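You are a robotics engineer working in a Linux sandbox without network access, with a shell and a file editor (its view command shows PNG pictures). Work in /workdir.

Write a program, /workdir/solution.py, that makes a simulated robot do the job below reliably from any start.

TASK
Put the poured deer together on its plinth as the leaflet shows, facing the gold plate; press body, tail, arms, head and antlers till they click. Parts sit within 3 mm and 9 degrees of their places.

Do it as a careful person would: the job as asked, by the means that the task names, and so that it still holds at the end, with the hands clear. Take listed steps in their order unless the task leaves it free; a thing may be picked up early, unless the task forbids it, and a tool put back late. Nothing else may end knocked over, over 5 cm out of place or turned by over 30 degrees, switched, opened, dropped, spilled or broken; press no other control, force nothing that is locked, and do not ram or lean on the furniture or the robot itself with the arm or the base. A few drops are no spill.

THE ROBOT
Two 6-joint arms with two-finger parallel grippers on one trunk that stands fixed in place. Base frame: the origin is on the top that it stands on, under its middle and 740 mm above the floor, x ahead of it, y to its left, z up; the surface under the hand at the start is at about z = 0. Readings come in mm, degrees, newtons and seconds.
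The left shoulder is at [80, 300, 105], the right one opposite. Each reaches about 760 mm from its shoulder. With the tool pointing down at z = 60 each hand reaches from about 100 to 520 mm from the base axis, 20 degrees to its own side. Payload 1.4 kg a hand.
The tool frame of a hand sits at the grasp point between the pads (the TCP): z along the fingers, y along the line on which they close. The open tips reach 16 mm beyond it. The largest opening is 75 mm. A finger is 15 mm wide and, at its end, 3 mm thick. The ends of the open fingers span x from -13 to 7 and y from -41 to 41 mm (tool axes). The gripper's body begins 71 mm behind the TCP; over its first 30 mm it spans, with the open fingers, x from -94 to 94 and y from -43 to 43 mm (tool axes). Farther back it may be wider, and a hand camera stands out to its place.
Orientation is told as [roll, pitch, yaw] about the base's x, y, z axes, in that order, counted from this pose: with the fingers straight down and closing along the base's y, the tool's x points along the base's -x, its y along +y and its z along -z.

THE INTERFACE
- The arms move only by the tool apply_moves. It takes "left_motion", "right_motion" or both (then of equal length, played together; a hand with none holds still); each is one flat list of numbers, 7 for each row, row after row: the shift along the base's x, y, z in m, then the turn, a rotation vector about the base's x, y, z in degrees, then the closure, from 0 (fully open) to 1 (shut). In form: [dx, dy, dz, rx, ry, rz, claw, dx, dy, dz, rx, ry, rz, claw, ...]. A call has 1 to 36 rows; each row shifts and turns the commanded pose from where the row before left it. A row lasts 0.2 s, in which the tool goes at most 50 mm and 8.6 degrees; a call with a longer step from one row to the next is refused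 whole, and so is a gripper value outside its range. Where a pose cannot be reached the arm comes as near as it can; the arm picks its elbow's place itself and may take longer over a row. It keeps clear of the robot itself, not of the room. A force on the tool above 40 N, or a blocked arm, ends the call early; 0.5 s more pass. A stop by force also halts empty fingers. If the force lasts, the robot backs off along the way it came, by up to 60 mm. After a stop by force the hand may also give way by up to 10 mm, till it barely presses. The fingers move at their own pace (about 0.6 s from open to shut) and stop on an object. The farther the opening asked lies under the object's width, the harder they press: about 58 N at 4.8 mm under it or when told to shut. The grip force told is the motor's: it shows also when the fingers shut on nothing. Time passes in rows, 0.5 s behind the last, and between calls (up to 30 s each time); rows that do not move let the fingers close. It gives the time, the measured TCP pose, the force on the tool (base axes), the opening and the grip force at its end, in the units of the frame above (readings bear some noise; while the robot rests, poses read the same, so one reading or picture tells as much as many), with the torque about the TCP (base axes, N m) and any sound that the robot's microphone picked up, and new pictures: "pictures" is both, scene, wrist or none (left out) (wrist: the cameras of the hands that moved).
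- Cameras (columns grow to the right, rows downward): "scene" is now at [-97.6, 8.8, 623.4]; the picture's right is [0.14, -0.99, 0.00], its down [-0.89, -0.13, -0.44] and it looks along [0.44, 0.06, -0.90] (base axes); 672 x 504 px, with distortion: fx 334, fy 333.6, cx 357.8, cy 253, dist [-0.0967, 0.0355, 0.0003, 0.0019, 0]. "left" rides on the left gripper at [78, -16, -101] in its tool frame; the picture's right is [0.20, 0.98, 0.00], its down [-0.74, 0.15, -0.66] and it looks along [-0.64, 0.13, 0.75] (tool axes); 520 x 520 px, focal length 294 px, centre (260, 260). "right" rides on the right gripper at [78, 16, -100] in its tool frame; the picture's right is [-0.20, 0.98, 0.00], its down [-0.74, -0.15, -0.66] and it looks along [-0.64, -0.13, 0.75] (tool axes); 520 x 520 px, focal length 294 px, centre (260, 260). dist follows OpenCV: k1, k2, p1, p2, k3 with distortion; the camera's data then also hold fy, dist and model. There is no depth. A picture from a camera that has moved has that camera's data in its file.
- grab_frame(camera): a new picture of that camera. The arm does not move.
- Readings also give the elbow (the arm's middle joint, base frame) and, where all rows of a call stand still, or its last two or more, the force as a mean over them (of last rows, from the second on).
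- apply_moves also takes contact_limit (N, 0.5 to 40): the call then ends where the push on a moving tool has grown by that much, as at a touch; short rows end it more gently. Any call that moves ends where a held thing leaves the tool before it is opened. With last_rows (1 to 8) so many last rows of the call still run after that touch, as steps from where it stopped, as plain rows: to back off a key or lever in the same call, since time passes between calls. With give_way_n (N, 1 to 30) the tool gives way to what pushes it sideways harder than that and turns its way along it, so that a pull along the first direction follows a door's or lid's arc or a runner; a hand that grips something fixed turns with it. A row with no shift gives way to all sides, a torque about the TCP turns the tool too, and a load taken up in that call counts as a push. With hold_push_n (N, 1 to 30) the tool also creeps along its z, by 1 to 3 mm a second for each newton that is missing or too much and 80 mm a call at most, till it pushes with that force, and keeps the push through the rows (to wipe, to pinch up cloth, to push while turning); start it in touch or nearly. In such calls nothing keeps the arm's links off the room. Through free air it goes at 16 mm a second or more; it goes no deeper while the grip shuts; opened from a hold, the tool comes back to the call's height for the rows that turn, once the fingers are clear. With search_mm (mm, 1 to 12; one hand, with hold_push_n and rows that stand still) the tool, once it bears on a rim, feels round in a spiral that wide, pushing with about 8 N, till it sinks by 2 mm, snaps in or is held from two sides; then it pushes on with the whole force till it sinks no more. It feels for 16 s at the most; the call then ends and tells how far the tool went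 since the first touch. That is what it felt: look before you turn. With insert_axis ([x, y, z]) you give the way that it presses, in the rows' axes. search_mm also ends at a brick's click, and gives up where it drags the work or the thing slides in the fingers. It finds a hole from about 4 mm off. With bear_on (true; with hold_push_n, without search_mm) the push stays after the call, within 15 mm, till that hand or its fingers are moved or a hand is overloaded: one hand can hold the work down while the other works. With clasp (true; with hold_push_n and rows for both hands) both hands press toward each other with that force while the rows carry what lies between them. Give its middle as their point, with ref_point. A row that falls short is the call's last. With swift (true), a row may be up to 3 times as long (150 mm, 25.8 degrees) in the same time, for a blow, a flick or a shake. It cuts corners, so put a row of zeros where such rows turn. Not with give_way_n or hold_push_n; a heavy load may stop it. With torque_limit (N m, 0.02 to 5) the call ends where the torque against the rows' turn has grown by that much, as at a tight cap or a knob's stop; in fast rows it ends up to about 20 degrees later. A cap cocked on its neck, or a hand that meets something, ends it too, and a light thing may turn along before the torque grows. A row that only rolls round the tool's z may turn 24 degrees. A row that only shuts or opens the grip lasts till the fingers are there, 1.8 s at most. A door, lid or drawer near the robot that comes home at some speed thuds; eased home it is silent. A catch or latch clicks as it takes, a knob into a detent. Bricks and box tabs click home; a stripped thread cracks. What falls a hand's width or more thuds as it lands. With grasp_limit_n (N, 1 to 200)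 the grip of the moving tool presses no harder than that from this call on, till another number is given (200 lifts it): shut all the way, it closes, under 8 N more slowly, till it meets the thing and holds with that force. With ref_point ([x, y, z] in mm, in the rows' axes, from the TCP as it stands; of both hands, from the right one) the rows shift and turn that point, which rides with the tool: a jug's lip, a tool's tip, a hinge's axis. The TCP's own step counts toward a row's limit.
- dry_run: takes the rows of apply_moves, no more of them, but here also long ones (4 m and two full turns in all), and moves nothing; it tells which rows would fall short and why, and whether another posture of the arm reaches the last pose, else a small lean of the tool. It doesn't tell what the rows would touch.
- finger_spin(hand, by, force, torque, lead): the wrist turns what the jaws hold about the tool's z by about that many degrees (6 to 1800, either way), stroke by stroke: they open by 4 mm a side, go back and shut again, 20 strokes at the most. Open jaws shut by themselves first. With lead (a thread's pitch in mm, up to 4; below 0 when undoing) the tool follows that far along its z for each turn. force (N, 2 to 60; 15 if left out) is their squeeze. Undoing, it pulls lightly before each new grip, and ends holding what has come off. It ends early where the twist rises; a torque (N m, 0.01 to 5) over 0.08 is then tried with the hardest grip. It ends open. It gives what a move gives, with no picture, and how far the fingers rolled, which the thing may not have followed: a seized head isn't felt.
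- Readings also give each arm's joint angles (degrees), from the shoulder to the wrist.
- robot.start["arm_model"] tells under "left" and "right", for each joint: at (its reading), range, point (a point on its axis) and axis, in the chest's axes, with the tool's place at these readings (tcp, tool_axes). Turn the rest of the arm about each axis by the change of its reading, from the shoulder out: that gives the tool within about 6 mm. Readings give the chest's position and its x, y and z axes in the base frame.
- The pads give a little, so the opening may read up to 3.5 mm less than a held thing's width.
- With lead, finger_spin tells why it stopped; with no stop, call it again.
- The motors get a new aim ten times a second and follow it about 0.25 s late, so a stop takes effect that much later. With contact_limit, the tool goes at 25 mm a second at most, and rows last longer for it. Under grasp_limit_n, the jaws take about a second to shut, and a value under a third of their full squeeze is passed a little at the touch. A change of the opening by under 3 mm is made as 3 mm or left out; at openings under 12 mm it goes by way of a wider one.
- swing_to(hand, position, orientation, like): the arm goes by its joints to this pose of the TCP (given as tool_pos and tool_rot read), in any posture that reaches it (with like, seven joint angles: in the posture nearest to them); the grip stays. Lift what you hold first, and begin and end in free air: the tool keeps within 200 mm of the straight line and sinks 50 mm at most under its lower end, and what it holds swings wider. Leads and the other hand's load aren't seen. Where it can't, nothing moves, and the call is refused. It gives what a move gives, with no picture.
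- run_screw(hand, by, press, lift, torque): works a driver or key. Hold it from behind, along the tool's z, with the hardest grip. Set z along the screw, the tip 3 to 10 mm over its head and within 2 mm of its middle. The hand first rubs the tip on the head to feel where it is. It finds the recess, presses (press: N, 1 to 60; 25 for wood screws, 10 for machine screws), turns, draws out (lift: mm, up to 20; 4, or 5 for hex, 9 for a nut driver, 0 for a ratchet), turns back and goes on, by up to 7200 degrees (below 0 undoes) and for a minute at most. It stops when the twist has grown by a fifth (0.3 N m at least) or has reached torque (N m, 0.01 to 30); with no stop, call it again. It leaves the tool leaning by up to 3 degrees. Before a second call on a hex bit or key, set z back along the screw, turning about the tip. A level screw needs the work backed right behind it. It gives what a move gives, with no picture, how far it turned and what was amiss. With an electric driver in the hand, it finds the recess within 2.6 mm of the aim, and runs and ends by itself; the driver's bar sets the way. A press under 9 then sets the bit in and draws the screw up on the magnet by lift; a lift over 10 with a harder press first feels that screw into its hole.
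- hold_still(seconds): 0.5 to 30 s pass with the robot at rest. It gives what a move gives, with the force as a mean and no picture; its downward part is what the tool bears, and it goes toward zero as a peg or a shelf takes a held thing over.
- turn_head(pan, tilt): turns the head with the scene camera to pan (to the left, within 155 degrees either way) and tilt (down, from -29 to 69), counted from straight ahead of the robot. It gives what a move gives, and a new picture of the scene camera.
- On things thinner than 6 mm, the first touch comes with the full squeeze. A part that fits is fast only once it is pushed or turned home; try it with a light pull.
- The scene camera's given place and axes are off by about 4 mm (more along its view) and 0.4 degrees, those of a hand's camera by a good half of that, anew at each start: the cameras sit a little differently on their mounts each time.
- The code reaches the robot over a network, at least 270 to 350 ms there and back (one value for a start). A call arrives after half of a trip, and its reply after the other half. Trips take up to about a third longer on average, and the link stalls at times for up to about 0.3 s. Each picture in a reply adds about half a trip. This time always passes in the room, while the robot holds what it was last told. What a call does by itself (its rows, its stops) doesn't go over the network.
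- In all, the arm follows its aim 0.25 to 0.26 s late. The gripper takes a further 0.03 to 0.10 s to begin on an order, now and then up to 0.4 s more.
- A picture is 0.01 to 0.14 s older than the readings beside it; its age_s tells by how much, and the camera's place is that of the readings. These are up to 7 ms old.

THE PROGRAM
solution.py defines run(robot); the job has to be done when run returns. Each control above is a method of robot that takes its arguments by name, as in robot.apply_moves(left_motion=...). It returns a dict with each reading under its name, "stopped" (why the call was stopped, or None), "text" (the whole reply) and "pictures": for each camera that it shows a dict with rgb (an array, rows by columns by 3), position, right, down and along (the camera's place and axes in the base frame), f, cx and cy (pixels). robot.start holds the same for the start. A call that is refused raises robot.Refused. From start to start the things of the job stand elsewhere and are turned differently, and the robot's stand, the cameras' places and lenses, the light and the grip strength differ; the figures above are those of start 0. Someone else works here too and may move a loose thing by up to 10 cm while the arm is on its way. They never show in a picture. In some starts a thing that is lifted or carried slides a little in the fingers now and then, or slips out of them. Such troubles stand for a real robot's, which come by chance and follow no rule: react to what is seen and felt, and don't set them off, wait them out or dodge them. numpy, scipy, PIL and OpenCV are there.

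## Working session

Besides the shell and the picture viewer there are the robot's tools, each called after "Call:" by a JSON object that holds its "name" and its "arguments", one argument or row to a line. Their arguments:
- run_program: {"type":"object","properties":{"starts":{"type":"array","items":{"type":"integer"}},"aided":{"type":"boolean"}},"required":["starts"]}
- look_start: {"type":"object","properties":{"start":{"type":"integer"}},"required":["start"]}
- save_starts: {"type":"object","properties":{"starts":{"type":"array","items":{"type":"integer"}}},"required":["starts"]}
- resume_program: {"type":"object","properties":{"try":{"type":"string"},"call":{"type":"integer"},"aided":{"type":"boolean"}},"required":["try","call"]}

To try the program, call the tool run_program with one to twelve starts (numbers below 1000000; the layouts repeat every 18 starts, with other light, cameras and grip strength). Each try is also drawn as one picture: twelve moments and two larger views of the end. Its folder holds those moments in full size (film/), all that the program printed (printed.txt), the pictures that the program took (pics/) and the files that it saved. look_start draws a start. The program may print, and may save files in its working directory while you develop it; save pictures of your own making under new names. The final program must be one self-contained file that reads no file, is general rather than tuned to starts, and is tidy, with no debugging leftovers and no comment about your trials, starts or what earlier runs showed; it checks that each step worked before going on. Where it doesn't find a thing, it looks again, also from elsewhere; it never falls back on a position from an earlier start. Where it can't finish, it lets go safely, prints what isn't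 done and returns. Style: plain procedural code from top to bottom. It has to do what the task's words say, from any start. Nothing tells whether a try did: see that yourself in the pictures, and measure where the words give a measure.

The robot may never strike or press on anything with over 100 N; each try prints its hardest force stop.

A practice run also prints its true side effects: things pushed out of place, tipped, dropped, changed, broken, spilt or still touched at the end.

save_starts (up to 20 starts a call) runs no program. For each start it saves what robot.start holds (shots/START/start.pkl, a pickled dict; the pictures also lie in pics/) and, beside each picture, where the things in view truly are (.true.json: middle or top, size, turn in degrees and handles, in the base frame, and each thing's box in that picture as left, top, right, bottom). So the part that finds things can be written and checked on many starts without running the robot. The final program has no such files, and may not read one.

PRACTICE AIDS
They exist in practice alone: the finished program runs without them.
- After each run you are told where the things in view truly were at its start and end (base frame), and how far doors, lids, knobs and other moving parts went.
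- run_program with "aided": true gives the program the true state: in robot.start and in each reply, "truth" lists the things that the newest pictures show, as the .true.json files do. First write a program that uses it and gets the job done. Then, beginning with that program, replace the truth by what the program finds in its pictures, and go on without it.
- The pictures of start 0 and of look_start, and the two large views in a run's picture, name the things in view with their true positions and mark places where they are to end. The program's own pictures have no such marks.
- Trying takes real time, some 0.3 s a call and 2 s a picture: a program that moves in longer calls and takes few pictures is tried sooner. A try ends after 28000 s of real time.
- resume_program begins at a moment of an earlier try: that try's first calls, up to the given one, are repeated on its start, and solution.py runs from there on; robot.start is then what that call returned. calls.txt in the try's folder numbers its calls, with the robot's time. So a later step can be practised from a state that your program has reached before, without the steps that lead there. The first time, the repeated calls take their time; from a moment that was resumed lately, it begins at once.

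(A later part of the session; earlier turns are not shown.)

```bash
cd /workdir && cat src/60_plans.py src/70_moves.py
```

```text
# ---------------------------------------------------------------- choosing how to bring a part

BACK_OFF, FINGER_GAP, LIFT, FIRM_PUSH = 28, 3.5, 15, 32
TOLLS = {None: 5.0, "rack": 8.0, "hand": 6.0}
GOOD_ENOUGH = (6.5, 12, 16, 20, 23)  # costs under which no wider search for a plan is worth while


def room_at(hand, q):
    return joint_room(q - arm_error(hand)[ZEROS])


def tightness(room, gap):
    """The cost of working with so many degrees to the joints' stops and so many mm to other things."""
    costs = np.maximum(12 - room, 0) ** 2 / 40 + 4 * np.maximum(3.5 - room, 0)
    costs = costs + np.maximum(4 - gap, 0) ** 2 / 5 + 12 * np.maximum(0.5 - gap, 0)
    return np.where((room > -1) & (gap > -0.8), costs, np.inf)


def crowding(hand, balls):
    """The cost of coming so near to the robot's own parts, the other arm being parked, that it may not go there."""
    balls = np.concatenate([balls[:, :ON_FINGERS:6], balls[:, ON_FINGERS:]], 1)
    gap = np.minimum(gaps_to_fixtures(hand, balls), gaps_to_links(balls, other(hand), PARKED[None]))
    return np.where(gap > -25, np.maximum(5 - gap, 0) ** 2 / 35, np.inf)


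def lift_for(name):
    """How far a part has to be lifted to come free."""
    return MOUTH[kind_of(name)] + 6 if things[name]["on"] in things else LIFT


def stance_costs(hand, name, poses, grasps, widths, lift, wanted=True):
    """What it costs to take or leave a part at each of the poses with each wanted grasp; inf where that can't be done."""
    costs = np.full((len(poses), len(grasps)), np.inf)
    T = np.array(poses)[:, None] @ grasps[None]
    lowest = T[..., 2, 3] + 15 * T[..., 2, 2] - np.abs(T[..., 2, 1]) * (widths / 2 + FINGER_GAP)
    k, g = np.nonzero((T[..., 2, 2] < 0.1) & (lowest > 1) & wanted)
    T = T[k, g]
    q = np.stack([joints_at(hand, S) for S in (T, raised(T, lift), backed(T, BACK_OFF / 2), backed(T, BACK_OFF))], 1)
    room, gap, crowd, around = room_at(hand, q).min(1), np.full(len(T), 25.0), np.zeros(len(T)), poses_without(name)
    for station in range(4):
        left = np.flatnonzero(np.isfinite(tightness(room, gap) + crowd))
        for some in (left[i:i + 2000] for i in range(0, len(left), 2000)):
            balls = padded(arm_balls(hand, q[some, station], widths[g[some]] + 2 * FINGER_GAP * (station != 1)))
            gap[some] = np.minimum(gap[some], gaps_to_things(balls, around, 8))
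            crowd[some] = np.maximum(crowd[some], crowding(hand, balls))
    costs[k, g] = tightness(room, gap) + crowd + (np.degrees(np.arccos(np.clip(-T[:, 2, 2], -1, 1))) / 45) ** 2
    return costs


def pressing_costs(hand, name, grasps):
    """What speaks against pressing a part home with each grasp: an arm that can't bear it, or a pinch far from the peg."""
    q, point = joints_at(hand, pose_of(PLACES[name][0]) @ PLACES[name][1] @ grasps), np.linalg.inv(grasps)[:, :3, 3]
    bent = q + np.clip(0.8 * FIRM_PUSH * push_torques(hand, q, point) / JOINT_SPRINGS, -MOST_LAG, MOST_LAG)
    hindered = crowding(hand, padded(arm_balls(hand, bent, 20))) + np.maximum(3 - room_at(hand, bent), 0) / 2
    aside = np.linalg.norm((grasps @ (-1.5, 0, 9, 1))[:, :2], axis=1)
    return np.maximum(FIRM_PUSH - hardest_push(hand, q, point), 0) / 3 + np.minimum(hindered, 10) + np.maximum(aside - 12, 0)


def final_costs(hand, name, grasps, widths, early=True):
    """The poses on its host in which a part may be let go (early: before it clicks), and what each costs with each grasp."""
    (host, pose), kind = PLACES[name], kind_of(name)
    poses = [pose @ standing(0, 0, 0, yaw) for yaw in range(0, 360 if kind == "leg" else 1, 15)]
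    if early and kind != "leg":
        poses.append(raised(pose, CATCH.get(kind, 2.5)))
    costs = stance_costs(hand, name, [pose_of(host) @ pose for pose in poses], grasps, widths, MOUTH[kind] + 6)
    if kind in CATCH:
        possible = np.flatnonzero(np.isfinite(costs[0]))
        costs[0, possible] += pressing_costs(hand, name, grasps[possible]) if len(possible) else 0
    if kind != "leg":
        costs[1:] += 2.5
    return poses, costs


def free_spots(name):
    """Clear spots on the table: one between the arms and one before each."""
    grid = np.array(list(product(range(150, 440, 15), range(-390, 400, 15), [20])), float)
    gaps = np.min([distance_to(thing, apply(inverse(pose), grid)) for thing, pose in poses_without(name).items()], axis=0)
    gaps = np.minimum(gaps, np.hypot(grid[:, 0] - 60, np.abs(grid[:, 1]) - 300) - 70)
    needed = np.abs(SHAPES[name]["corners"][:, :2]).max() + 15
    spots = [np.argmax(np.minimum(gaps, needed + 50) - 0.25 * np.linalg.norm(grid[:, :2] - wish, axis=1))
             for wish in ((240, 0), (300, 200), (300, -200))]
    return [grid[i, :2] for i in dict.fromkeys(spots) if gaps[i] > needed]


def waiting_poses(name):
    """Where a part can be put down for a new grasp: pairs of a carrier and a pose on it."""
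    rests = [rest_pose(name, up) for up in {"arm": RESTS["arm"], "antler": RESTS["antler"], "tail": []}.get(kind_of(name), [UP])]
    poses = [(None, standing(*spot, 0, yaw) @ rest) for rest in rests for spot in free_spots(name) for yaw in range(0, 360, 20 * len(rests))]
    if kind_of(name) in PEGGED:
        others = np.array([apply(inverse(pose_of("rack")), pose[:3, 3]) for pose in poses_without(name).values()])
        poses += [("rack", pose) for pose in post_poses(name) if np.linalg.norm(others - pose[:3, 3], axis=1).min() > 25]
    return poses


def passing_costs(giver, grasps, widths, giving, taking):
    """What it costs to pass a part from each of the grasps giving to each of the grasps taking, as far as the hands go."""
    costs = np.full((len(giving), len(taking)), np.inf)
    between = np.linalg.inv(grasps[giving])[:, None] @ grasps[taking][None]
    a, b = np.nonzero(between[..., 2, 2] < 0.5)
    shut = padded(hand_balls(other(giver), 0))
    spread = hand_balls(other(giver), 1) - hand_balls(other(giver), 0)
    gap = np.full(len(a), 25.0)
    for giver_back, taker_back in ((0, 0), (0, 14), (14, 0)):
        left = np.flatnonzero(gap > 1.5)
        for some in (left[i:i + 2000] for i in range(0, len(left), 2000)):
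            T = raised(backed(between[a[some], b[some]], taker_back), giver_back)
            balls = shut + (widths[taking[b[some]], None, None] + 2 * FINGER_GAP * (giver_back == 0)) * spread
            gap[some] = np.minimum(gap[some], gaps_to_hand(carried(T, balls), widths[giving[a[some]]] + 2 * FINGER_GAP * (giver_back > 0)))
    costs[a, b] = np.where(gap > 1.5, tightness(90, gap - 1), np.inf)
    return costs


@cache
def meeting_candidates():
    chance, T = np.random.default_rng(0), np.tile(np.eye(4), (20000, 1, 1))
    T[:, :3, :3] = Rotation.random(len(T), random_state=chance).as_matrix()
    T[:, :3, 3] = chance.uniform((170, -200, 70), (480, 200, 300), (len(T), 3))
    return T


def meeting_pose(name, giver, holds, widths):
    """A pose of the part at which both hands can work freely; holds and widths are the giver's, then the taker's."""
    poses, room = meeting_candidates(), np.full(len(meeting_candidates()), 25.0)
    pair = list(zip((giver, other(giver)), holds, widths))
    for (hand, grasp, _), back in product(pair, (0, 45)):
        room = np.minimum(room, room_at(hand, joints_at(hand, backed(poses @ grasp, back))))
        poses, room = poses[room > 6], room[room > 6]
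    poses, room = poses[:600], room[:600]
    if not len(poses):
        return None
    gap, around = np.full(len(poses), 30.0), poses_without(name)
    for (hand, grasp, width), (partner, its_grasp, its_width) in (pair, pair[::-1]):
        for back in (0, 45):
            balls = padded(arm_balls(hand, joints_at(hand, backed(poses @ grasp, back)), width + 2 * FINGER_GAP))
            apart = gaps_to_arm(balls[:, -12:], partner, joints_at(partner, poses @ its_grasp), its_width)
            gap = np.minimum.reduce([gap, gaps_to_things(balls, around, 30), gaps_to_fixtures(hand, balls), apart + 10])
    over = np.min([np.linalg.norm(poses[:, :2, 3] - pose[:2, 3], axis=1) for pose in around.values()], axis=0)
    costs = np.where(gap > 12, -room / 8 - gap / 12 + poses[:, 2, 3] / 120 - np.minimum(over, 90) / 90, np.inf)
    return poses[costs.argmin()] if np.isfinite(costs.min()) else None


def cheapest(costs, count):
    order = np.argsort(costs)[:count]
    return order[np.isfinite(costs[order])]


def shunning_costs(hand, grasps, shunned):
    """Grasps that are like those of plans that failed cost more."""
    turns = [np.linalg.norm((grasps - plan["grasp"])[:, :3, :3], axis=(1, 2)) for plan in shunned if plan["hand"] == hand]
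    return sum(4.0 * np.exp(-(turned_by / 0.7) ** 2) for turned_by in turns)


def misfit(name, pose=None):
    """How far a part is from its place: mm aside, mm too high, and degrees."""
    pose = pose_of(name) if pose is None else pose
    step = difference(pose, pose_of(PLACES[name][0]) @ PLACES[name][1])
    angle = angle_between(pose[:3, 2], UP) if kind_of(name) == "leg" else np.linalg.norm(step[3:])
    return np.hypot(*step[:2]), step[2], angle


def sits_in_place(name):
    """Tells whether a part is so far in its place that it would stay there, at its catch if it has one."""
    if PLACES[name][0] not in things:
        return False
    aside, high, angle = misfit(name)
    return aside < 3 and -3 < high < CATCH.get(kind_of(name), 2) + 2.6 and angle < 15


def plan_press(name, shunned):
    """The best hand and grasp for pressing home a part that stands in its place."""
    grasps, widths, dislike = grasps_of(name)
    costs = np.array([stance_costs(hand, name, [pose_of(name)], grasps, widths, -misfit(name)[1])[0] + dislike
                      + 2 * pressing_costs(hand, name, grasps) + shunning_costs(hand, grasps, shunned) for hand in HANDS])
    side, number = np.unravel_index(costs.argmin(), costs.shape)
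    if np.isfinite(costs.min()):
        return {"hand": HANDS[side], "grasp": grasps[number], "width": widths[number], "cost": costs.min()}
    return None


@lru_cache(maxsize=2)
def passing_table(name, giver):
    """What passing a part costs, by the taker's grasp and the giver's, as far as worked out. The last grasp is the held one."""
    return np.full((len(grasps_of(name)[0]) + 1,) * 2, np.nan, np.float32)


def fill_passing_table(name, giver, grasps, widths, giving, taking):
    table = passing_table(name, giver)
    giving = giving[np.isnan(table[np.ix_(taking, giving)]).any(0)]
    for some in (giving[i:i + 200] for i in range(0, len(giving), 200)):
        cells = np.ix_(taking, some)
        table[cells] = np.fmax(table[cells], passing_costs(giver, grasps, widths, some, taking).T)


def move_costs(ends, stays, tolls, passes, dislike):
    """For each hand, move and grasp: what it costs to bring the part home by way of that move.

    The moves are, in this order: to the ends of the way, to the stops on it, and into each grasp of the other hand.
    Also gives what the rest costs for a hand that takes a grasp.
    """
    costs = ends
    for _ in range(5):
        ahead = {hand: costs[hand].min(0) + dislike[hand] for hand in HANDS}
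        after = np.min([(stays[hand] + ahead[hand]).min(1) for hand in HANDS], axis=0) + tolls
        passed = {hand: passes[hand] + (ahead[other(hand)][:, None] + TOLLS["hand"]).astype(np.float32) for hand in HANDS}
        costs = {hand: np.vstack([ends[hand], stays[hand] + after[:, None], np.fmin(passed[hand], np.inf)], dtype=np.float32) for hand in HANDS}
    return costs, {hand: costs[hand].min(0) + dislike[hand] for hand in HANDS}


def best_start(costs):
    """The hand and the number of the grasp that cost least."""
    hand = min(HANDS, key=lambda hand: costs[hand].min())
    return hand, costs[hand].argmin()


def plan_carry(name, shunned):
    """The cheapest way to bring a part to its place. Gives its first carry: hand, grasp, and where the part goes next."""
    grasps, widths, dislike = grasps_of(name)
    holder, stops = things[name]["on"], waiting_poses(name)
    grasps, widths = np.concatenate([grasps, [inverse(things[name]["pose"])]]), np.r_[widths, things[name].get("width", 0)]
    dislike = {hand: np.r_[dislike, np.inf] + shunning_costs(hand, grasps, shunned) for hand in HANDS}
    start, ends, stays, passes = {}, {}, {}, {}
    for hand in HANDS:
        if holder in HANDS:
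            start[hand] = np.r_[np.full(len(grasps) - 1, np.inf), 0 if hand == holder else np.inf]
        else:
            start[hand] = stance_costs(hand, name, [pose_of(name)], grasps, widths, lift_for(name))[0] + dislike[hand]
        finals, ends[hand] = final_costs(hand, name, grasps, widths)
        ends[hand] += shunning_costs(hand, grasps, shunned)
        stays[hand], passes[hand] = np.full((len(stops), len(grasps)), np.inf), passing_table(name, hand)
        passes[hand][:, -1] = np.nan
    moves = [(PLACES[name][0], pose) for pose in finals] + stops
    tolls, depth, plan = np.array([TOLLS[on] for on, _ in stops]), 0, None

    for _ in range(40):
        costs, ahead = move_costs(ends, stays, tolls, passes, dislike)
        totals = {hand: start[hand] + costs[hand].min(0) for hand in HANDS}
        least = min(total.min() for total in totals.values())
        if depth < len(GOOD_ENOUGH) and least > GOOD_ENOUGH[depth]:
            for hand in HANDS:
                if depth < 2:
                    wanted = np.isfinite(start[hand]) | np.isfinite(ahead[hand]) | (depth > 0)
                    stays[hand] = stance_costs(hand, name, [pose_of(on) @ pose for on, pose in stops], grasps, widths, LIFT, wanted)
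                if depth > 0:
                    takers = cheapest(ahead[other(hand)], 40 if depth < 3 else 300)
                    fill_passing_table(name, hand, grasps, widths, np.arange(len(grasps) - 1), takers)
                fill_passing_table(name, hand, grasps, widths, cheapest(start[hand], 80), cheapest(ahead[other(hand)], 400))
            depth += 1
            continue
        if not np.isfinite(least):
            break
        (hand, number), way = best_start(totals), []
        while len(way) < 6:
            move = costs[hand][:, number].argmin()
            way.append({"hand": hand, "grasp": grasps[number], "width": widths[number], "cost": least})
            if move < len(moves):
                way[-1].update(to=moves[move][0], pose=moves[move][1])
                if move < len(finals):
                    return way[0]
                hand, number = best_start({each: stays[each][move - len(finals)] + ahead[each] for each in HANDS})
                continue
            pair = [number, move - len(moves)]
            meeting = meeting_pose(name, hand, grasps[pair], widths[pair])
            if meeting is None:
                alike = [np.linalg.norm((grasps - grasps[g])[:, :3, :3], axis=(1, 2)) < 0.35 for g in pair]
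                passes[hand][np.ix_(alike[1], alike[0])] = np.inf
                break
            hand, number = other(hand), pair[1]
            way[-1].update(to=hand, pose=meeting, hold=grasps[number], span=widths[number])
    return None


def assembly_cost(plinth):
    """What it would cost to bring home the parts that are hard to reach, with the plinth at that pose."""
    as_they_are, cost = dict(things), 0
    things["plinth"] = {"on": None, "pose": plinth}
    for name, (host, pose) in PLACES.items():
        if kind_of(name) in CATCH:
            grasps, widths, dislike = grasps_of(name)
            cost += min(20, *((final_costs(hand, name, grasps, widths, early=False)[1] + dislike).min() for hand in HANDS))
        things[name] = {"on": host, "pose": pose}
    things.clear()
    things.update(as_they_are)
    return cost


def plan_plinth():
    """Where the arms can hardly build on the plinth as it stands: a carry that shifts and turns it a little. Else None."""
    grasps, widths, _ = grasps_of("plinth")
    start, around = pose_of("plinth"), poses_without("plinth")
    rim = np.c_[ring(8, 53), np.zeros(48)]
    least_gap = min(gaps_to_things(carried(start[None], rim + (0, 0, 22, 0)), around, 30)[0], 20)
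    taking = {hand: stance_costs(hand, "plinth", [start], grasps, widths, LIFT)[0] for hand in HANDS}
    best, least = None, assembly_cost(start) - 6
    for angle, yaw in product(range(0, 360, 45), (-22, 0, 22)) if least > 8 else ():
        pose = frame(about(2, angle) @ (38, 0, 0)) @ start @ standing(0, 0, 0, yaw)
        if gaps_to_things(carried(pose[None], rim + (0, 0, 22, 0)), around, 30)[0] < least_gap:
            continue
        costs = np.array([taking[hand] + stance_costs(hand, "plinth", [pose], grasps, widths, LIFT)[0] for hand in HANDS])
        cost = assembly_cost(pose) + costs.min() / 2 if np.isfinite(costs.min()) else np.inf
        if cost < least:
            side, number = np.unravel_index(costs.argmin(), costs.shape)
            best, least = {"hand": HANDS[side], "grasp": grasps[number], "width": widths[number], "to": None, "pose": pose}, cost
    return best
# ---------------------------------------------------------------- moving

ROW_MM, ROW_DEGREES, MOST_ROWS, OPENING = 36, 7, 36, 75
REST = np.zeros(6)


class Trouble(Exception):
    """A step did not work as it should."""


def row(hand, step):
    return [float(x) for x in (*np.divide(step[:3], 1000), *step[3:], hands[hand]["closure"])]


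def motion(hand, steps):
    return {hand + "_motion": [x for step in steps for x in row(hand, step)]}


def mark_fallen(name):
    """Guess that a part lies on the table under where it was."""
    x, y, _ = middle_of(name, pose_of(name))
    things[name].update(fallen=True, fell_from=pose_of(name))
    place_thing(name, None, standing(x, y) @ rest_pose(name, RESTS.get(kind_of(name), [UP])[0]), np.ones(6))


def play(robot, **order):
    """Play rows, and note what the robot then reads, has heard and still holds."""
    try:
        reply = robot.apply_moves(**order)
    except robot.Refused as refusal:
        raise Trouble(f"a move was refused: {refusal}") from None
    belief["clicks"] += "snap" in str(reply.get("heard"))
    for hand in HANDS:
        hands[hand]["read"], hands[hand]["width"] = read_pose(reply, hand), reply[hand + "_grip_width"]
    for hand in HANDS:
        name = held_by(hand)
        if name and hands[hand]["width"] < 1.5:
            mark_fallen(name)
            raise Trouble(f"the {name} has slipped out of the {hand} hand")
    return reply


def drive(robot, hand, steps, **options):
    """Play rows that each shift and turn the hand by one of the steps."""
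    return play(robot, **motion(hand, steps), **options)


def steps_through(poses):
    return [difference(b, a) for a, b in zip(poses, poses[1:])]


def steps_along(hand, q):
    """The steps from the hand's present pose through the true joint angles q[n]."""
    return steps_through([hands[hand]["read"]] + [reading_at(hand, angles) for angles in q])


def follow(robot, hand, q):
    """Move through the joint angles q[n] in free air."""
    for first in range(0, len(q), MOST_ROWS):
        stretch = q[first:first + MOST_ROWS]
        reply = drive(robot, hand, steps_along(hand, stretch))
        short = np.linalg.norm(difference(reading_at(hand, stretch[-1]), hands[hand]["read"]))
        if reply["stopped"] or "out of reach" in reply["text"] and short > 4:
            raise Trouble(f"the {hand} arm stopped on its way: {reply['stopped'] or 'out of reach'}")


def joint_line(hand, a, b, mm, degrees):
    """Joint angles from after a up to b, in even steps no longer than so many mm and degrees at the tool."""
    T = tool_at(hand, np.linspace(a, b, 9))
    shift = np.linalg.norm(np.diff(T[:, :3, 3], axis=0), axis=1).max()
    swing = Rotation.from_matrix(T[1:, :3, :3] @ T[:-1, :3, :3].transpose(0, 2, 1)).magnitude().max()
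    return np.linspace(a, b, int(8 * max(shift / mm, np.degrees(swing) / degrees)) + 2)[1:]


def straight_line(hand, T, mm):
    """Joint angles that take the tool straight to T in steps no longer than mm."""
    start = pose_of(hand)
    way = difference(T, start)
    count = int(max(np.linalg.norm(way[:3]) / mm, np.linalg.norm(way[3:]) / min(mm / 2, ROW_DEGREES))) + 1
    q = joints_at(hand, np.array([nudged(start, way * i / count) for i in range(1, count + 1)]))
    if room_at(hand, q[-1]) < -6:
        raise Trouble(f"the {hand} arm does not reach that far")
    return q


def glide(robot, hand, T, mm=10):
    follow(robot, hand, straight_line(hand, T, mm))


def settle(robot, hand, T, within=0.35):
    """Bring the tool to T in spite of the joints' friction."""
    for gain in (1, 1, 0.8, 0.8, 0.6, 0.6):
        miss = difference(T, pose_of(hand))
        if np.linalg.norm(miss * (1, 1, 0.5, 0.5, 0.5, 0.3)) < within:
            break
        glide(robot, hand, nudged(pose_of(hand), gain * miss), 5)


def set_opening(robot, hand, width):
    closure = float(np.clip(1 - width / OPENING, 0, 1))
    if closure != hands[hand]["closure"]:
        hands[hand]["closure"] = closure
        return drive(robot, hand, [REST])


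def route(hand, goal):
    """The corners of a clear way in joint space from where the arm is to goal, or None."""
    start, width = joints_now(hand), hands[hand]["width"]
    nodes = [start, goal]
    for q in (start, goal):
        T = base_error(hand, arm_error(hand)) @ tool_at(hand, q)
        nodes += [joints_at(hand, raised(backed(T, back), up)) for back, up in ((0, 25), (0, 60), (0, 120), (25, 0), (60, 0), (50, 60))]
        nodes += [q + (0, -lift, bend, 0, 0, 0) for lift, bend in ((8, 0), (20, 0), (20, 15), (40, 25))]
    spare = np.random.default_rng(0).uniform((-60, -40, 60, -10, 60, -60), (70, 20, 130, 75, 120, 60), (40, 6))
    nodes = np.vstack([nodes, PARKED, spare])
    gaps = free_gaps(hand, nodes, width)
    usable = (room_at(hand, nodes) > 2) & (gaps > np.minimum(gaps[:2].min() + 2, 12))
    usable[:2] = True
    nodes, gaps = nodes[usable], gaps[usable]
    lengths = np.linalg.norm((nodes[:, None] - nodes[None]) * (1, 1, 1, 0.6, 0.6, 0.3), axis=-1) + 8
    clear = set()
    for _ in range(150):
        before = dijkstra(lengths, indices=0, return_predecessors=True)[1]
        if before[1] < 0:
            break
        way = [1]
        while way[0]:
            way.insert(0, before[way[0]])
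        for a, b in zip(way, way[1:]):
            if (a, b) not in clear:
                q = joint_line(hand, nodes[a], nodes[b], 7, 2.5)
                gone = np.arange(1, len(q) + 1)
                needed = np.minimum(np.minimum(gaps[a] + gone, gaps[b] + gone[::-1] - 1) - 1.5, 12)
                if (free_gaps(hand, q, width) < needed).any():
                    lengths[a, b] = lengths[b, a] = np.inf
                    break
                clear.add((a, b))
        else:
            return nodes[way]
    return None


def travel(robot, hand, goal):
    """Take the arm to the joint angles goal on a way that is clear of everything."""
    if np.abs(goal - joints_now(hand)).max() < 1:
        return
    corners = route(hand, goal)
    if corners is None:
        raise Trouble(f"no clear way for the {hand} arm")
    rows = []
    for a, b in zip(corners, corners[1:]):
        q = np.vstack([a, joint_line(hand, a, b, ROW_MM, ROW_DEGREES)])
        rows += [0.7 * q[0] + 0.3 * q[1], *(q[:-1] + q[1:])[1:] / 2, 0.2 * q[-2] + 0.8 * q[-1], q[-1]]
    follow(robot, hand, rows)


def open_in_the_clear(robot, hand, width):
    """Change the opening where the fingers can't catch anything by it."""
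    widths = np.linspace(hands[hand]["width"], width, 6)
    spots = [joints_now(hand) - (0, lift, 0, 0, 0, 0) for lift in (0, 8, 16, 30)]
    clear = (q for q in spots if room_at(hand, q) > 0 and free_gaps(hand, np.tile(q, (6, 1)), widths).min() > 8)
    travel(robot, hand, next(clear, PARKED))
    set_opening(robot, hand, width)


def back_away(robot, hand):
    """Draw the fingers straight back until they are clear."""
    backs = np.arange(4, 80, 4)
    q = joints_at(hand, np.array([backed(pose_of(hand), back) for back in backs]))
    gaps = np.where(room_at(hand, q) > 0.5, free_gaps(hand, q, hands[hand]["width"]), -np.inf)
    possible = np.minimum.accumulate(np.where(backs > BACK_OFF, gaps, np.inf)) > 1
    best = np.argmax(np.where(possible, np.minimum(gaps, 13) + 100 * np.minimum(backs, BACK_OFF), -np.inf))
    glide(robot, hand, backed(pose_of(hand), backs[best]), 7)


def park(robot, *arms):
    """Take arms out of the way, in an order in which they get past each other."""
    arms = [hand for hand in arms if np.abs(PARKED - joints_now(hand)).max() > 10]
    if len(arms) == 2 and route(arms[0], PARKED) is None:
        arms.reverse()
    for hand in arms:
        travel(robot, hand, PARKED)
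```

```bash
cd /workdir && cat src/75_looking.py
```

```text
# ---------------------------------------------------------------- looking

ON_TABLE = ("rack", "plinth", "body", "head", "first leg", "second leg", "collar", "orange arm", "green arm")
IN_RACK = ("gold antler", "blue antler", "tail")
SEEN_WELL, LEAST_MERIT = 0.6, 0.33
HELD_DOUBT = np.array([1, 0.4, 1, 2, 3, 2])
MOVED_DOUBT = np.array([3, 3, 0, 0, 0, 3])
FALLEN_DOUBT = np.array([2.5, 2.5, 2.5, 6, 6, 6])


@cache
def view_candidates(aside):
    """Turns of a camera, each with a downward ray that passes above the fingers in its picture, and a distance factor."""
    chance, count = np.random.default_rng(0), 60000
    R = Rotation.random(count, random_state=chance).as_matrix()
    spots = np.c_[chance.uniform((-0.55, -0.3), (0.55, 0), (count, 2)) * aside + (0, -0.33), np.ones(count)]
    rays = np.einsum("nij,nj->ni", R, spots / np.linalg.norm(spots, axis=1, keepdims=True))
    down = rays[:, 2] < -0.2
    return R[down], rays[down], chance.uniform(1, 1.8, down.sum())


def viewing_joints(hand, point, distance, dislike, subjects=(), partner_at=()):
    """Joint angles at which a hand's camera has a free view of the point, from a direction that is little disliked."""
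    R, rays, far = view_candidates(len(partner_at) > 0)
    cameras = np.tile(np.eye(4), (len(rays), 1, 1))
    cameras[:, :3, :3], cameras[:, :3, 3] = R, point - rays * distance * far[:, None]
    q = joints_at(hand, cameras @ inverse(hands[hand]["mount"]))
    room, partner = room_at(hand, q), other(hand)
    costs = dislike(rays) + 2.5 * far + np.abs(q - joints_now(hand)).max(1) / 200 - np.minimum(room, 20) / 40
    order = cheapest(np.where(room > 6, costs, np.inf), 2400)
    for some in (order[i:i + 200] for i in range(0, len(order), 200)):
        some = some[free_gaps(hand, q[some], hands[hand]["width"]) > 14]
        if not len(some):
            continue
        balls = padded(arm_balls(hand, q[some], hands[hand]["width"]))
        sight = point - rays[some, None] * np.arange(24, 130, 5)[:, None]
        sight = np.concatenate([sight, np.full(sight.shape[:2] + (1,), 3.0)], -1)
        gaps = gaps_to_things(sight, poses_without(*subjects))
        gaps = np.minimum(gaps, gaps_to_arm(sight, partner, joints_now(partner)[None], hands[partner]["width"]))
        for angles in partner_at:
            for part, margin in ((balls[:, :ON_FINGERS], 26), (balls[:, ON_FINGERS:], 34)):
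                gaps = np.minimum(gaps, gaps_to_arm(part, partner, angles[None], hands[partner]["width"] + 2 * FINGER_GAP) - margin)
        if (gaps > 0).any():
            return q[some[np.argmax(gaps > 0)]]
    return None


def from_above(elevation):
    return lambda rays: ((np.degrees(np.arcsin(-rays[:, 2])) - elevation) / 20) ** 2


def hand_views(robot, *cameras):
    """Pictures of the hands' cameras, taken at rest."""
    reply = play(robot, **{hand + "_motion": row(hand, REST) for hand in cameras}, pictures="wrist")
    return {hand: {**make_view(reply["pictures"][hand]), "pose": pose_of((hand, "camera"))} for hand in cameras}


def scene_view(robot):
    return make_view(robot.grab_frame(camera="scene")["pictures"]["scene"])


def table_doubt(name, pose, spread):
    upright = pose[2, 2] > 0.99 and kind_of(name) not in PEGGED
    return (spread, spread, 0.05, 0.05, 0.05, 6) if upright else (spread, spread, 1.5, 5, 5, 8)


def find_in(view, name, spread=10):
    """Put a loose thing where the picture's colours best speak for it. Tells whether they do anywhere."""
    if name in IN_RACK and (name not in things or things[name]["on"] == "rack" and not has_fallen(name)):
        merit, pose = sighting_on_rack(view, name) if "rack" in things else (-1, None)
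        if merit > -0.12:
            place_thing(name, "rack", pose, (0.5, 0.5, 0.3, 2.5, 2.5, 3))
        return merit > -0.12
    for merit, pose in sightings(view, name)[:1]:
        if merit > (0.15 if has_fallen(name) else LEAST_MERIT):
            place_thing(name, None, pose, table_doubt(name, pose, spread))
            return True
    return False


def study(views, reach=330):
    """Update the belief from hand pictures. Tells for each thing that was found which of its outline points were met."""
    eyes = [view["pose"][:3, 3] for view in views.values()]
    names = [name for name, pose in poses_without("leaflet").items() if np.linalg.norm(eyes - pose[:3, 3], axis=1).min() < reach]
    met = take_in(views, names + [hand for hand in views if not held_by(hand)])
    return {name: np.concatenate([hits for (_, thing), hits in met.items() if thing == name]) for _, name in met}


def study_both_ways(views, name):
    """Study pictures; a part whose back is much like its front is also tried turned round."""
    before, trials = copy_of_belief(), []
    for yaw in (0, 180) if name in ("body", "head") else (0,):
        return_to(before)
        things[name]["pose"] = things[name]["pose"] @ standing(0, 0, 0, yaw)
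        seen = study(views)
        trials.append((np.sum(seen.get(name, 0) - SEEN_WELL), seen, copy_of_belief()))
    _, seen, after = max(trials, key=lambda trial: trial[0])
    return_to(after)
    return seen


def seen_well(seen, name):
    return name in seen and seen[name].mean() > SEEN_WELL


def refit_held(view, hand, name):
    """Turn a part that may have slid in the fingers to where its colours show in the hand's picture."""
    view["pose"] = pose_of((hand, "camera"))
    evidence, pad = evidence_for(view, name), frame(PAD_SPOTS[0])
    poses = [pad @ frame(R=about(1, angle)) @ inverse(pad) @ things[name]["pose"] for angle in range(-50, 51, 10)]
    gains = [colour_fit(view, evidence, name, pose_of(hand) @ pose, 25)[0] for pose in poses]
    place_thing(name, hand, poses[np.argmax(gains)], (4, 0.5, 4, 3, 7, 3))


def look(robot, *cameras):
    """Take pictures with the hands' cameras and study them."""
    views = hand_views(robot, *cameras)
    loads = {hand: held_by(hand) for hand in cameras if held_by(hand)}
    for name in loads.values():
        add_doubt(name, 0.2 * HELD_DOUBT)
    seen = study(views)
    for hand, name in loads.items():
        if name not in seen:
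            refit_held(views[hand], hand, name)
            seen = study(views)
    return seen


def expect(seen, *names):
    for name in names:
        if name is not None and name not in seen:
            raise Trouble(f"the {name} is not where it should be")


def nearer_hand(point):
    return "left" if point[1] > 0 else "right"


def aim_camera(robot, point, distance, dislike, subjects=(), hand=None):
    """Bring a free hand's camera to bear on the point. Gives that hand."""
    for each in [hand] if hand else (nearer_hand(point), other(nearer_hand(point))):
        if held_by(each):
            continue
        if not held_by(other(each)):
            park(robot, other(each))
        q = viewing_joints(each, point, distance, dislike, subjects)
        if q is not None:
            travel(robot, each, q)
            return each
    raise Trouble("no camera gets a free view")


def close_view(robot, name, elevation, rays):
    """A hand's picture of where a thing is believed to be, from a direction unlike the rays, to which that is added."""
    def dislike(options):
        return from_above(elevation)(options) + sum(4 * np.maximum(options @ ray - 0.6, 0) for ray in rays)

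    point = middle_of(name, pose_of(name))
    riders = [thing for thing in things if bottom_of(thing) == bottom_of(name)]
    hand = aim_camera(robot, point, {"rack": 270, "plinth": 200}.get(name, 165), dislike, riders)
    view = hand_views(robot, hand)[hand]
    rays.append(unit(point - view["pose"][:3, 3]))
    return hand, view


def confirm(robot, name):
    """Tells whether a thing is about where it is believed to be."""
    rays = []
    for _ in range(2):
        hand, view = close_view(robot, name, 35, rays)
        add_doubt(bottom_of(name), MOVED_DOUBT)
        if seen_well(study({hand: view}), name):
            return True
    return False


def inspect(robot, name):
    """Look closely at where a loose thing is believed to be, until two views agree on how it lies. Tells whether they do."""
    if has_fallen(name):
        return inspect_fallen(robot, name)
    rays = []
    for _ in range(4):
        before = pose_of(name)
        hand, view = close_view(robot, name, 55, rays)
        if things[name]["on"] == "rack":
            study({hand: view})
            view["pose"] = pose_of((hand, "camera"))
        if not find_in(view, name):
            if len(rays) > 1:
                break
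        elif seen_well(study_both_ways({hand: view}, name), name) and lie_alike(name, before, pose_of(name)):
            return True
    return False


def study_again(before, views, name, pose):
    """Return to an earlier belief, put a part at pose, and study pictures taken since. Gives the share of its outline met in each."""
    return_to(before)
    place_thing(name, None, pose, FALLEN_DOUBT)
    shares = []
    for view in views:
        for hand in HANDS:
            hands[hand].update(view["arms"][hand])
        shares.append(np.mean(study({view["hand"]: view}).get(name, 0.35)))
    return np.array(shares)


def inspect_fallen(robot, name):
    """Look from several sides at where a part has fallen, until one pose fits all the pictures. Tells whether one does."""
    before, rays, views = copy_of_belief(), [], []
    while len(views) < 6 and len(rays) < len(views) + 2 + (len(views) > 0):
        hand, view = close_view(robot, name, 50, rays)
        if not find_in(view, name):
            continue
        view.update(hand=hand, evidence=evidence_for(view, name), spot=project(view, apply(inverse(view["pose"]), middle_of(name, pose_of(name)))),
                    arms={each: {key: hands[each][key] for key in ("read", "width")} for each in HANDS})
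        views.append(view)
        if len(views) > 1:
            things[name]["pose"][:3, 3] += crossing(views[-2:], [view["spot"] for view in views[-2:]]) - middle_of(name, pose_of(name))
        if len(views) > 2:
            trials = [(study_again(before, views[-4:], name, pose), copy_of_belief()) for pose in sightings_in_space(views[-4:], name)]
            shares, after = max(trials, key=lambda trial: trial[0].mean())
            return_to(after)
            if np.sort(shares)[1:].mean() > 0.9 - 0.05 * len(views):
                lodge(name)
                return True
    return False


def lodge(name):
    """Note it if a part has fallen into its place or into a post of the rack."""
    posts = [pose_of("rack") @ post for post in post_poses(name)] if name in IN_RACK else []
    in_post = any(np.linalg.norm(difference(pose_of(name), post) * (1, 1, 1, 0.3, 0.3, 0.3)) < 5 for post in posts)
    if in_post or sits_in_place(name):
        on = "rack" if in_post else PLACES[name][0]
        place_thing(name, on, inverse(pose_of(on)) @ pose_of(name), HELD_DOUBT)
        things[name]["fallen"] = False


def seek(robot, name):
    """Find a loose thing: where it was last seen, then with the head's camera, then with the hands' all over the table."""
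    if name in IN_RACK and name not in things and "rack" in things:
        place_thing(name, "rack", post_poses(name)[4], np.ones(6))
    if name in things and inspect(robot, name):
        return
    park(robot, *[hand for hand in HANDS if not held_by(hand)])
    if find_in(scene_view(robot), name) and inspect(robot, name):
        return
    if name in PLACES and name in things and not has_fallen(name):
        mark_fallen(name)
        return seek(robot, name)
    for x, y in ((300, 380), (180, 120), (430, 150), (430, -150), (180, -120), (300, -380)):
        hand = aim_camera(robot, np.array([x, y, 0.0]), 300, from_above(65))
        if find_in(hand_views(robot, hand)[hand], name) and inspect(robot, name):
            return
    raise Trouble(f"the {name} is nowhere to be seen")


def seek_with_load(robot, name):
    seek(robot, name)
    for part in [part for part in things if name == "rack" == things[part]["on"]]:
        seek(robot, part)


def check_table(robot):
    """Find anew the loose things that the head's camera does not see in their places."""
    view = scene_view(robot)
    for name in [name for name in ON_TABLE if things[name]["on"] is None]:
        gain, area, _ = colour_fit(view, evidence_for(view, name), name, pose_of(name), 7)
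        if -np.inf < gain < -0.15 * area:
            find_in(view, name)
            seek_with_load(robot, name)


def link_arms(robot):
    """Let both hands' cameras see one thing at the same time, which tells how the arms stand to each other."""
    for name in ("plinth", "head", "body"):
        seek(robot, name)
        for hand in HANDS:
            def dislike(rays):
                return from_above(45)(rays) + 3 * SIDE[hand] * rays[:, 1]

            q = viewing_joints(hand, middle_of(name, pose_of(name)), 220, dislike, [name])
            if q is not None and route(hand, q) is not None:
                travel(robot, hand, q)
        views, before = hand_views(robot, *HANDS), copy_of_belief()
        if find_in(views["left"], name, 15) and len(take_in(views, [name])) == 2:
            return
        return_to(before)


def survey(robot):
    """Find all the things, first from afar and then from close by."""
    start_belief(robot.start)
    take_in({hand: make_view(robot.start["pictures"][hand]) for hand in HANDS}, HANDS)
    view = make_view(robot.start["pictures"]["scene"])
    for parked in (False, True):
        place_thing("leaflet", None, sighting_of_leaflet(view)[1], np.zeros(6))
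        for name in ON_TABLE + IN_RACK:
            find_in(view, name)
        if not parked:
            park(robot, *HANDS)
            things.clear()
            view = scene_view(robot)
    link_arms(robot)
    for name in sorted(ON_TABLE + IN_RACK, key=lambda name: (name in IN_RACK, name not in things, name in things and pose_of(name)[1, 3])):
        seek(robot, name)
```

```bash
cd /workdir && cat src/80_handling.py src/90_job.py
```

```text
# ---------------------------------------------------------------- handling parts

GRIP_N, FULL_GRIP, TOUCH_N, WIGGLE_N, MOST_N = 40, 200, 5, 6, 35
PUSHES = (12, 17, 22, 27, 31, 35, 39, 43)
TWISTS = (0, 3, 6, 2, -2, -6, -2, 3, 0)
SEATED_DOUBT = (0.25, 0.25, 0.25, 0.7, 0.7, 1.5)
LET_GO_DOUBT = (1, 1, 1.5, 3, 3, 3)
FEELERS = ((0, 0), (0, 0), (1.2, 0), (-1.2, 0), (0, 1.2), (0, -1.2))


def reach_for(robot, hand, name, grasp, width, cameras):
    """Bring the open fingers round a part, steering by pictures."""
    open_in_the_clear(robot, hand, width + 2 * FINGER_GAP)
    add_doubt(bottom_of(name), HELD_DOUBT / 2 if things[name]["on"] in HANDS else MOVED_DOUBT)
    for back in (BACK_OFF + 45, BACK_OFF):
        q = joints_at(hand, backed(pose_of(name) @ grasp, back))
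        if back == BACK_OFF or room_at(hand, q) > 3 and free_gaps(hand, q[None], hands[hand]["width"])[0] > 8:
            travel(robot, hand, q)
            expect(look(robot, *cameras), name)
    settle(robot, hand, backed(pose_of(name) @ grasp, BACK_OFF), 1.2)
    glide(robot, hand, pose_of(name) @ grasp, 7)
    expect(look(robot, *cameras), name)
    settle(robot, hand, pose_of(name) @ grasp, 0.7)
    if np.linalg.norm(difference(pose_of(name) @ grasp, pose_of(hand))[:3]) > 3:
        raise Trouble(f"the {hand} hand does not get round the {name}")


def grip(robot, hand, name, grasp, width):
    """Shut the fingers on a part."""
    pose = inverse(pose_of(hand)) @ pose_of(name)
    hands[hand]["closure"] = 1.0
    drive(robot, hand, [REST], grasp_limit_n=GRIP_N)
    if not max(width - 5.5, 2) < hands[hand]["width"] < width + 3:
        set_opening(robot, hand, max(width, hands[hand]["width"]) + 2 * FINGER_GAP)
        raise Trouble(f"the fingers missed the {name}")
    place_thing(name, hand, frame((0, -(pose @ grasp)[1, 3], 0)) @ pose, HELD_DOUBT)
    things[name].update(width=width, fallen=False)


def let_go(robot, hand, width):
    set_opening(robot, hand, width + 2 * FINGER_GAP)
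    back_away(robot, hand)


def pick(robot, name, plan):
    hand, lift = plan["hand"], lift_for(name)
    park(robot, other(hand))
    reach_for(robot, hand, name, plan["grasp"], plan["width"], [hand])
    grip(robot, hand, name, plan["grasp"], plan["width"])
    glide(robot, hand, raised(pose_of(hand), lift + 2), 5)
    expect(look(robot, hand), name)


def hand_over(robot, name, plan):
    giver, taker = plan["hand"], plan["to"]
    park(robot, taker)
    travel(robot, giver, joints_at(giver, plan["pose"] @ plan["grasp"]))
    reach_for(robot, taker, name, plan["hold"], plan["span"], HANDS)
    grip(robot, taker, name, plan["hold"], plan["span"])
    let_go(robot, giver, plan["width"])
    expect(look(robot, *HANDS), name)


def hidden_shares(hand, name, rays):
    """For each of the rays, the share of a held part that other things or its hand hide from that side."""
    points = apply(pose_of(name), skin(name)[::len(skin(name)) // 40])
    sight = points[None, :, None] - rays[:, None, None] * np.arange(3, 90, 3)[:, None]
    sight = np.concatenate([sight, np.zeros(sight.shape[:3] + (1,))], -1).reshape(-1, sight.shape[2], 4)
    gaps = np.minimum(gaps_to_things(sight, poses_without(name), 2), gaps_to_arm(sight, hand, joints_now(hand)[None], hands[hand]["width"]))
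    return (gaps < 0).reshape(len(rays), -1).mean(1)


def post_watcher(robot, hand, name, on, poses):
    """Bring the other hand's camera to watch a part from the side while the hand goes through the poses. Gives the cameras."""
    point, own = pose_of(name)[:3, 3] - 4 * UP, pose_of((hand, "camera"))[:3, 3]
    sides = np.array([about(2, azimuth) @ about(1, dip)[:, 0] for azimuth in range(0, 360, 12) for dip in (14, 26, 40, 55)])
    hidden = hidden_shares(hand, name, sides)

    def dislike(rays):
        shunned = 2 * (rays @ unit(point - own)) ** 2 + 1.5 * (rays @ poses[0][:3, 1]) ** 2
        return from_above(22)(rays) + shunned + 5 * hidden[np.argmax(rays @ sides.T, 1)]

    q = viewing_joints(other(hand), point, 150, dislike, [name, on], [joints_at(hand, T) for T in poses])
    if q is None or route(other(hand), q) is None:
        return [hand]
    travel(robot, other(hand), q)
    return list(HANDS)


def lower(robot, hand, goal):
    """Lower the hand through the poses goal(height) until it meets resistance. Gives the height that is left."""
    level = (pose_of(hand) - goal(0))[2, 3]
    while True:
        target = level - 12 if level > 17 else -6
        reply = drive(robot, hand, steps_along(hand, straight_line(hand, goal(target), 1.5)), contact_limit=TOUCH_N)
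        before, level = level, (pose_of(hand) - goal(0))[2, 3]
        if reply["stopped"]:
            return level
        if target < 0 or level > before - 6:
            drive(robot, hand, [np.r_[0, 0, max(level - target - 2, 0), 0, 0, 0]])
            return level


def pressing_pose(hand, T, point, force, give=1):
    """The pose to ask for so that the tool, read at T, presses straight down at its point; with give 0, the pose then read.

    The joints are springs: to press with a force, each is told to go on by as much as that force bends it.
    """
    q = joints_for(hand, T)
    torques = push_torques(hand, q, point)
    return tool_at(hand, q + force * (give * torques / JOINT_SPRINGS + np.r_[0, arm_error(hand)[SAG] * torques[1:5], 0]))


def lean_on(robot, hand, point, before, after, rows, **options):
    """Go from one state, a pose and a downward force, toward another.

    Gives the reply, the state that was reached, and how far the point then lies from where that state has it.
    """
    way = difference(after[0], before[0])
    states = [(nudged(before[0], share * way), before[1] + share * (after[1] - before[1])) for share in np.linspace(0, 1, rows + 1)]
    reply = drive(robot, hand, steps_through([pressing_pose(hand, T, point, force) for T, force in states]), **options)
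    short_row = re.search(r"out of reach\D*(\d+)", reply["text"])
    state = states[int(short_row[1]) - 1] if short_row else after
    return reply, state, apply(hands[hand]["read"], point) - apply(pressing_pose(hand, state[0], point, state[1], 0), point)


def wiggle(robot, hand, name):
    """Twist a part that sticks at the mouth of its hole to and fro under a light push, until it sinks."""
    start, point = hands[hand]["read"], things[name]["pose"][:3, 3]
    axis, state = frame(apply(start, point)), (start, 0)
    for twist in TWISTS:
        reply, state, drift = lean_on(robot, hand, point, state, (axis @ standing(0, 0, 0, twist) @ inverse(axis) @ start, WIGGLE_N), 3)
        if reply["stopped"]:
            return
        if drift[2] < -2:
            break
    lean_on(robot, hand, point, state, (raised(state[0], min(drift[2], 0)), 0), 3)


def insert(robot, hand, name, goal, level, deep_enough, cameras):
    """Line a held part up over its place by pictures and lower it in; where it sticks, try again a little aside."""
    for feeler in FEELERS:
        aside = frame(pose_of(name)[:3, :2] @ feeler * (1, 1, 0))
        for _ in range(3):
            settle(robot, hand, aside @ goal(level + 3), 0.6)
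            expect(look(robot, *cameras), name)
            if np.linalg.norm(difference(aside @ goal(level + 3), pose_of(hand))[:2]) < 1:
                break
        level = lower(robot, hand, lambda height: aside @ goal(height))
        if level > min(deep_enough, 5):
            wiggle(robot, hand, name)
            bottom = raised(pose_of(hand), (goal(0) - pose_of(hand))[2, 3])
            level = lower(robot, hand, lambda height: raised(bottom, height))
        if level < deep_enough:
            return
        add_doubt(name, HELD_DOUBT / 2)
        add_doubt("plinth", MOVED_DOUBT / 2)
    raise Trouble(f"the {name} does not go in")


def press(robot, hand, name):
    """Press a held part straight down in its place, harder and harder, until it clicks."""
    park(robot, other(hand))
    start, point = hands[hand]["read"], things[name]["pose"][:3, 3]
    state, sunk = (start, 0), 0
    for force in np.unique(np.minimum(PUSHES, hardest_push(hand, joints_for(hand, start), point))):
        reply, state, drift = lean_on(robot, hand, point, state, (raised(start, -sunk), force), 5, grasp_limit_n=FULL_GRIP)
        if reply["stopped"]:
            return
        sunk = np.clip(sunk - drift[2], 0, CATCH[kind_of(name)] + 3)
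        if has_clicked(name) or state[1] < force or np.hypot(*drift[:2]) > 6 or np.linalg.norm(reply[hand + "_force"]) > MOST_N:
            break
    lean_on(robot, hand, point, state, (raised(start, -sunk), 2), 10)


def has_clicked(name):
    return belief["clicks"] > things[name].get("clicks before", np.inf)


def leave(robot, hand, name, on, cameras):
    """Let go of a part that has been set down, and see how it stands."""
    width = things[name]["width"]
    add_doubt(name, HELD_DOUBT)
    if on:
        add_doubt(bottom_of(on), MOVED_DOUBT / 2)
    if has_clicked(name):
        place_thing(name, *PLACES[name], SEATED_DOUBT)
    look(robot, *cameras)
    if not has_clicked(name):
        place_thing(name, on, inverse(pose_of(on)) @ pose_of(name), LET_GO_DOUBT)
    let_go(robot, hand, width)
    add_doubt(bottom_of(name), MOVED_DOUBT / 2)
    seen = look(robot, *cameras)
    if not has_clicked(name):
        expect(seen, name)


def put(robot, name, plan):
    """Set a held part down on the table, in the rack or in its place."""
    hand, on, pose = plan["hand"], plan["to"], plan["pose"]
    mouth = MOUTH[kind_of(name)] if on else 0
    catch = CATCH.get(kind_of(name), 0) if on and on == PLACES[name][0] else 0
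    seat = PLACES[name][1] if catch else pose

    def goal(height):
        return raised(pose_of(on) @ seat, height) @ inverse(things[name]["pose"])

    park(robot, other(hand))
    add_doubt(name, HELD_DOUBT / 2)
    if on:
        add_doubt(bottom_of(on), MOVED_DOUBT)
    for height in (mouth + 45, mouth + 7):
        q = joints_at(hand, goal(height))
        if height == mouth + 7 or room_at(hand, q) > 3 and free_gaps(hand, q[None], hands[hand]["width"])[0] > 12:
            travel(robot, hand, q)
            expect(look(robot, hand), name, on)
    lowest = arm_balls(hand, joints_at(hand, goal(catch))[None], hands[hand]["width"])
    if gaps_to_things(lowest, poses_without(name))[0] < -1:
        raise Trouble(f"the {name} has slid too far in the fingers")
    cameras = [hand]
    if on:
        cameras = post_watcher(robot, hand, name, on, [*map(goal, np.linspace(mouth + 7, 0, 3)), backed(goal(0), BACK_OFF)])
    if catch:
        things[name]["clicks before"] = belief["clicks"]
    insert(robot, hand, name, goal, mouth, catch + 2.2 if on else 5, cameras)
    if catch and np.allclose(pose, seat) and not has_clicked(name):
        press(robot, hand, name)
        cameras = [hand]
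        if not has_clicked(name) and not (name in look(robot, hand) and sits_in_place(name)):
            raise Trouble(f"the {name} does not go in")
    leave(robot, hand, name, on, cameras)
    if on is None and pose[2, 2] > 0.99:
        place_thing(name, None, standing(*pose_of(name)[:2, 3], 0, heading(pose_of(name)[:3, 0])), table_doubt(name, pose, 2))


def press_home(robot, name, plan):
    """Take a new hold of a part that stands in its place, and press it."""
    hand, host = plan["hand"], things[name]["on"]
    park(robot, other(hand))
    reach_for(robot, hand, name, plan["grasp"], plan["width"], [hand])
    grip(robot, hand, name, plan["grasp"], plan["width"])
    press(robot, hand, name)
    leave(robot, hand, name, host, [hand])
    if not has_clicked(name):
        raise Trouble(f"the {name} does not click")


def lay_down(robot, hand):
    """Set what a hand holds down on a clear spot, whichever way up it hangs."""
    name = held_by(hand)
    corners, width = apply(things[name]["pose"], SHAPES[name]["corners"]), things[name]["width"]
    park(robot, other(hand))
    for tilt, spot in product((0, 25, 50), free_spots(name)):
        T = frame((*spot, 0), tool_axes(heading(spot - arm_base(hand)[:2]), tilt))
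        T = raised(T, -min(apply(T, corners)[:, 2].min(), apply(T, (0, 0, 16))[2]))
        q = joints_at(hand, np.array([raised(T, LIFT), raised(T, -6), backed(T, BACK_OFF)]))
        if room_at(hand, q).min() > 4 and free_gaps(hand, q[:1], width + 2 * FINGER_GAP)[0] > 8:
            travel(robot, hand, q[0])
            lower(robot, hand, lambda height: raised(T, height))
            mark_fallen(name)
            let_go(robot, hand, width)
            return
    raise Trouble(f"there is no room to put the {name} down")
# ---------------------------------------------------------------- the job

MOST_STEPS, MOST_TROUBLES = 45, 16


def is_home(name):
    if things[name]["on"] != PLACES[name][0]:
        return False
    aside, high, angle = misfit(name)
    return has_clicked(name) if kind_of(name) in CATCH else aside < 2 and high < 2 and angle < 5


def awaits_press(name):
    return things[name]["on"] == PLACES[name][0] and kind_of(name) in CATCH and sits_in_place(name)


def free_hands(robot):
    """Take both hands out of whatever they are close to."""
    for hand in HANDS:
        drive(robot, hand, [REST] * 3)
    for hand in HANDS:
        name = held_by(hand)
        if name in PLACES and (has_clicked(name) or sits_in_place(name)):
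            host, place = PLACES[name]
            place_thing(name, host, place if has_clicked(name) else inverse(pose_of(host)) @ pose_of(name), LET_GO_DOUBT)
            let_go(robot, hand, things[name]["width"])
        elif free_gaps(hand, joints_now(hand)[None], hands[hand]["width"])[0] < 4 and not name:
            back_away(robot, hand)
    for hand in filter(held_by, HANDS):
        q = joints_at(hand, np.array([raised(pose_of(hand), height) for height in range(0, 64, 4)]))
        clear = (free_gaps(hand, q, hands[hand]["width"]) > 6) | (room_at(hand, q) < 2)
        if not clear[0]:
            glide(robot, hand, raised(pose_of(hand), 4 * np.argmax(np.r_[clear, True])), 4)


def recover(robot, name):
    """After a step has gone wrong: free the hands, and make sure of where the part and its place are."""
    free_hands(robot)
    if has_clicked(name):
        return
    park(robot, *HANDS)
    check_table(robot)
    for thing in dict.fromkeys(("plinth", bottom_of(name))):
        if thing in ("plinth", "rack") and things[thing]["on"] is None and not confirm(robot, thing):
            seek_with_load(robot, thing)
    if things[name]["on"] in HANDS:
        add_doubt(name, HELD_DOUBT)
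        expect(look(robot, things[name]["on"]), name)
        return
    fell_from = things[name].pop("fell_from", None)
    if fell_from is not None and name in PLACES and misfit(name, fell_from)[0] < 5:
        place_thing(name, PLACES[name][0], raised(PLACES[name][1], CATCH.get(kind_of(name), 0)), LET_GO_DOUBT)
    if things[name]["on"] is None and has_fallen(name) or not confirm(robot, name):
        things[name]["fallen"] = has_fallen(name) or things[name]["on"] is not None
        seek(robot, name)


def carry_on(robot, name, plan):
    """Do the first stretch of a plan."""
    holder = things[name]["on"]
    if plan is None and holder in HANDS:
        lay_down(robot, holder)
        seek(robot, name)
    elif plan is None:
        raise Trouble(f"there is no way to take hold of the {name}")
    elif "to" not in plan:
        press_home(robot, name, plan)
    elif holder not in HANDS:
        pick(robot, name, plan)
    elif plan["to"] in HANDS:
        hand_over(robot, name, plan)
    else:
        put(robot, name, plan)


def bring(robot, name):
    """Bring a part home, step by step, planning anew from what is seen after each."""
    shunned, troubles, unsure = [], 0, False
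    for step in range(MOST_STEPS):
        plan = None
        try:
            if unsure:
                recover(robot, name)
            elif step == 0:
                check_table(robot)
            unsure = False
            if is_home(name):
                place_thing(name, PLACES[name][0], PLACES[name][1] if kind_of(name) != "collar" else things[name]["pose"], SEATED_DOUBT)
                return
            plan = plan_press(name, shunned) if awaits_press(name) else plan_carry(name, shunned)
            carry_on(robot, name, plan)
        except Trouble as trouble:
            print(f"{name}: {trouble}")
            shunned, troubles, unsure = shunned + [plan] * (plan is not None), troubles + (1 if plan else 3), True
            if troubles >= MOST_TROUBLES:
                break
    raise Trouble(f"the {name} could not be brought home")


def shift_plinth(robot):
    """Move the plinth a little where the arms could hardly build on it as it stands."""
    plan = plan_plinth()
    if plan is None:
        return
    try:
        pick(robot, "plinth", plan)
        put(robot, "plinth", plan)
    except Trouble as trouble:
        print(f"plinth: {trouble}")
        recover(robot, "plinth")
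        if things["plinth"]["on"] in HANDS:
            put(robot, "plinth", plan)


def withdraw(robot):
    """Put down what the hands still hold and take them out of the way."""
    try:
        free_hands(robot)
        for hand in filter(held_by, HANDS):
            lay_down(robot, hand)
        park(robot, *HANDS)
    except Trouble as trouble:
        print(f"The hands could not be cleared: {trouble}.")


def run(robot):
    left = list(PLACES)
    try:
        survey(robot)
        shift_plinth(robot)
        while left:
            bring(robot, left[0])
            left.pop(0)
    except Trouble as trouble:
        print(f"Stopping: {trouble}.")
    withdraw(robot)
    print(f"Not done: {', '.join(left)}." if left else "The deer is put together.")
```

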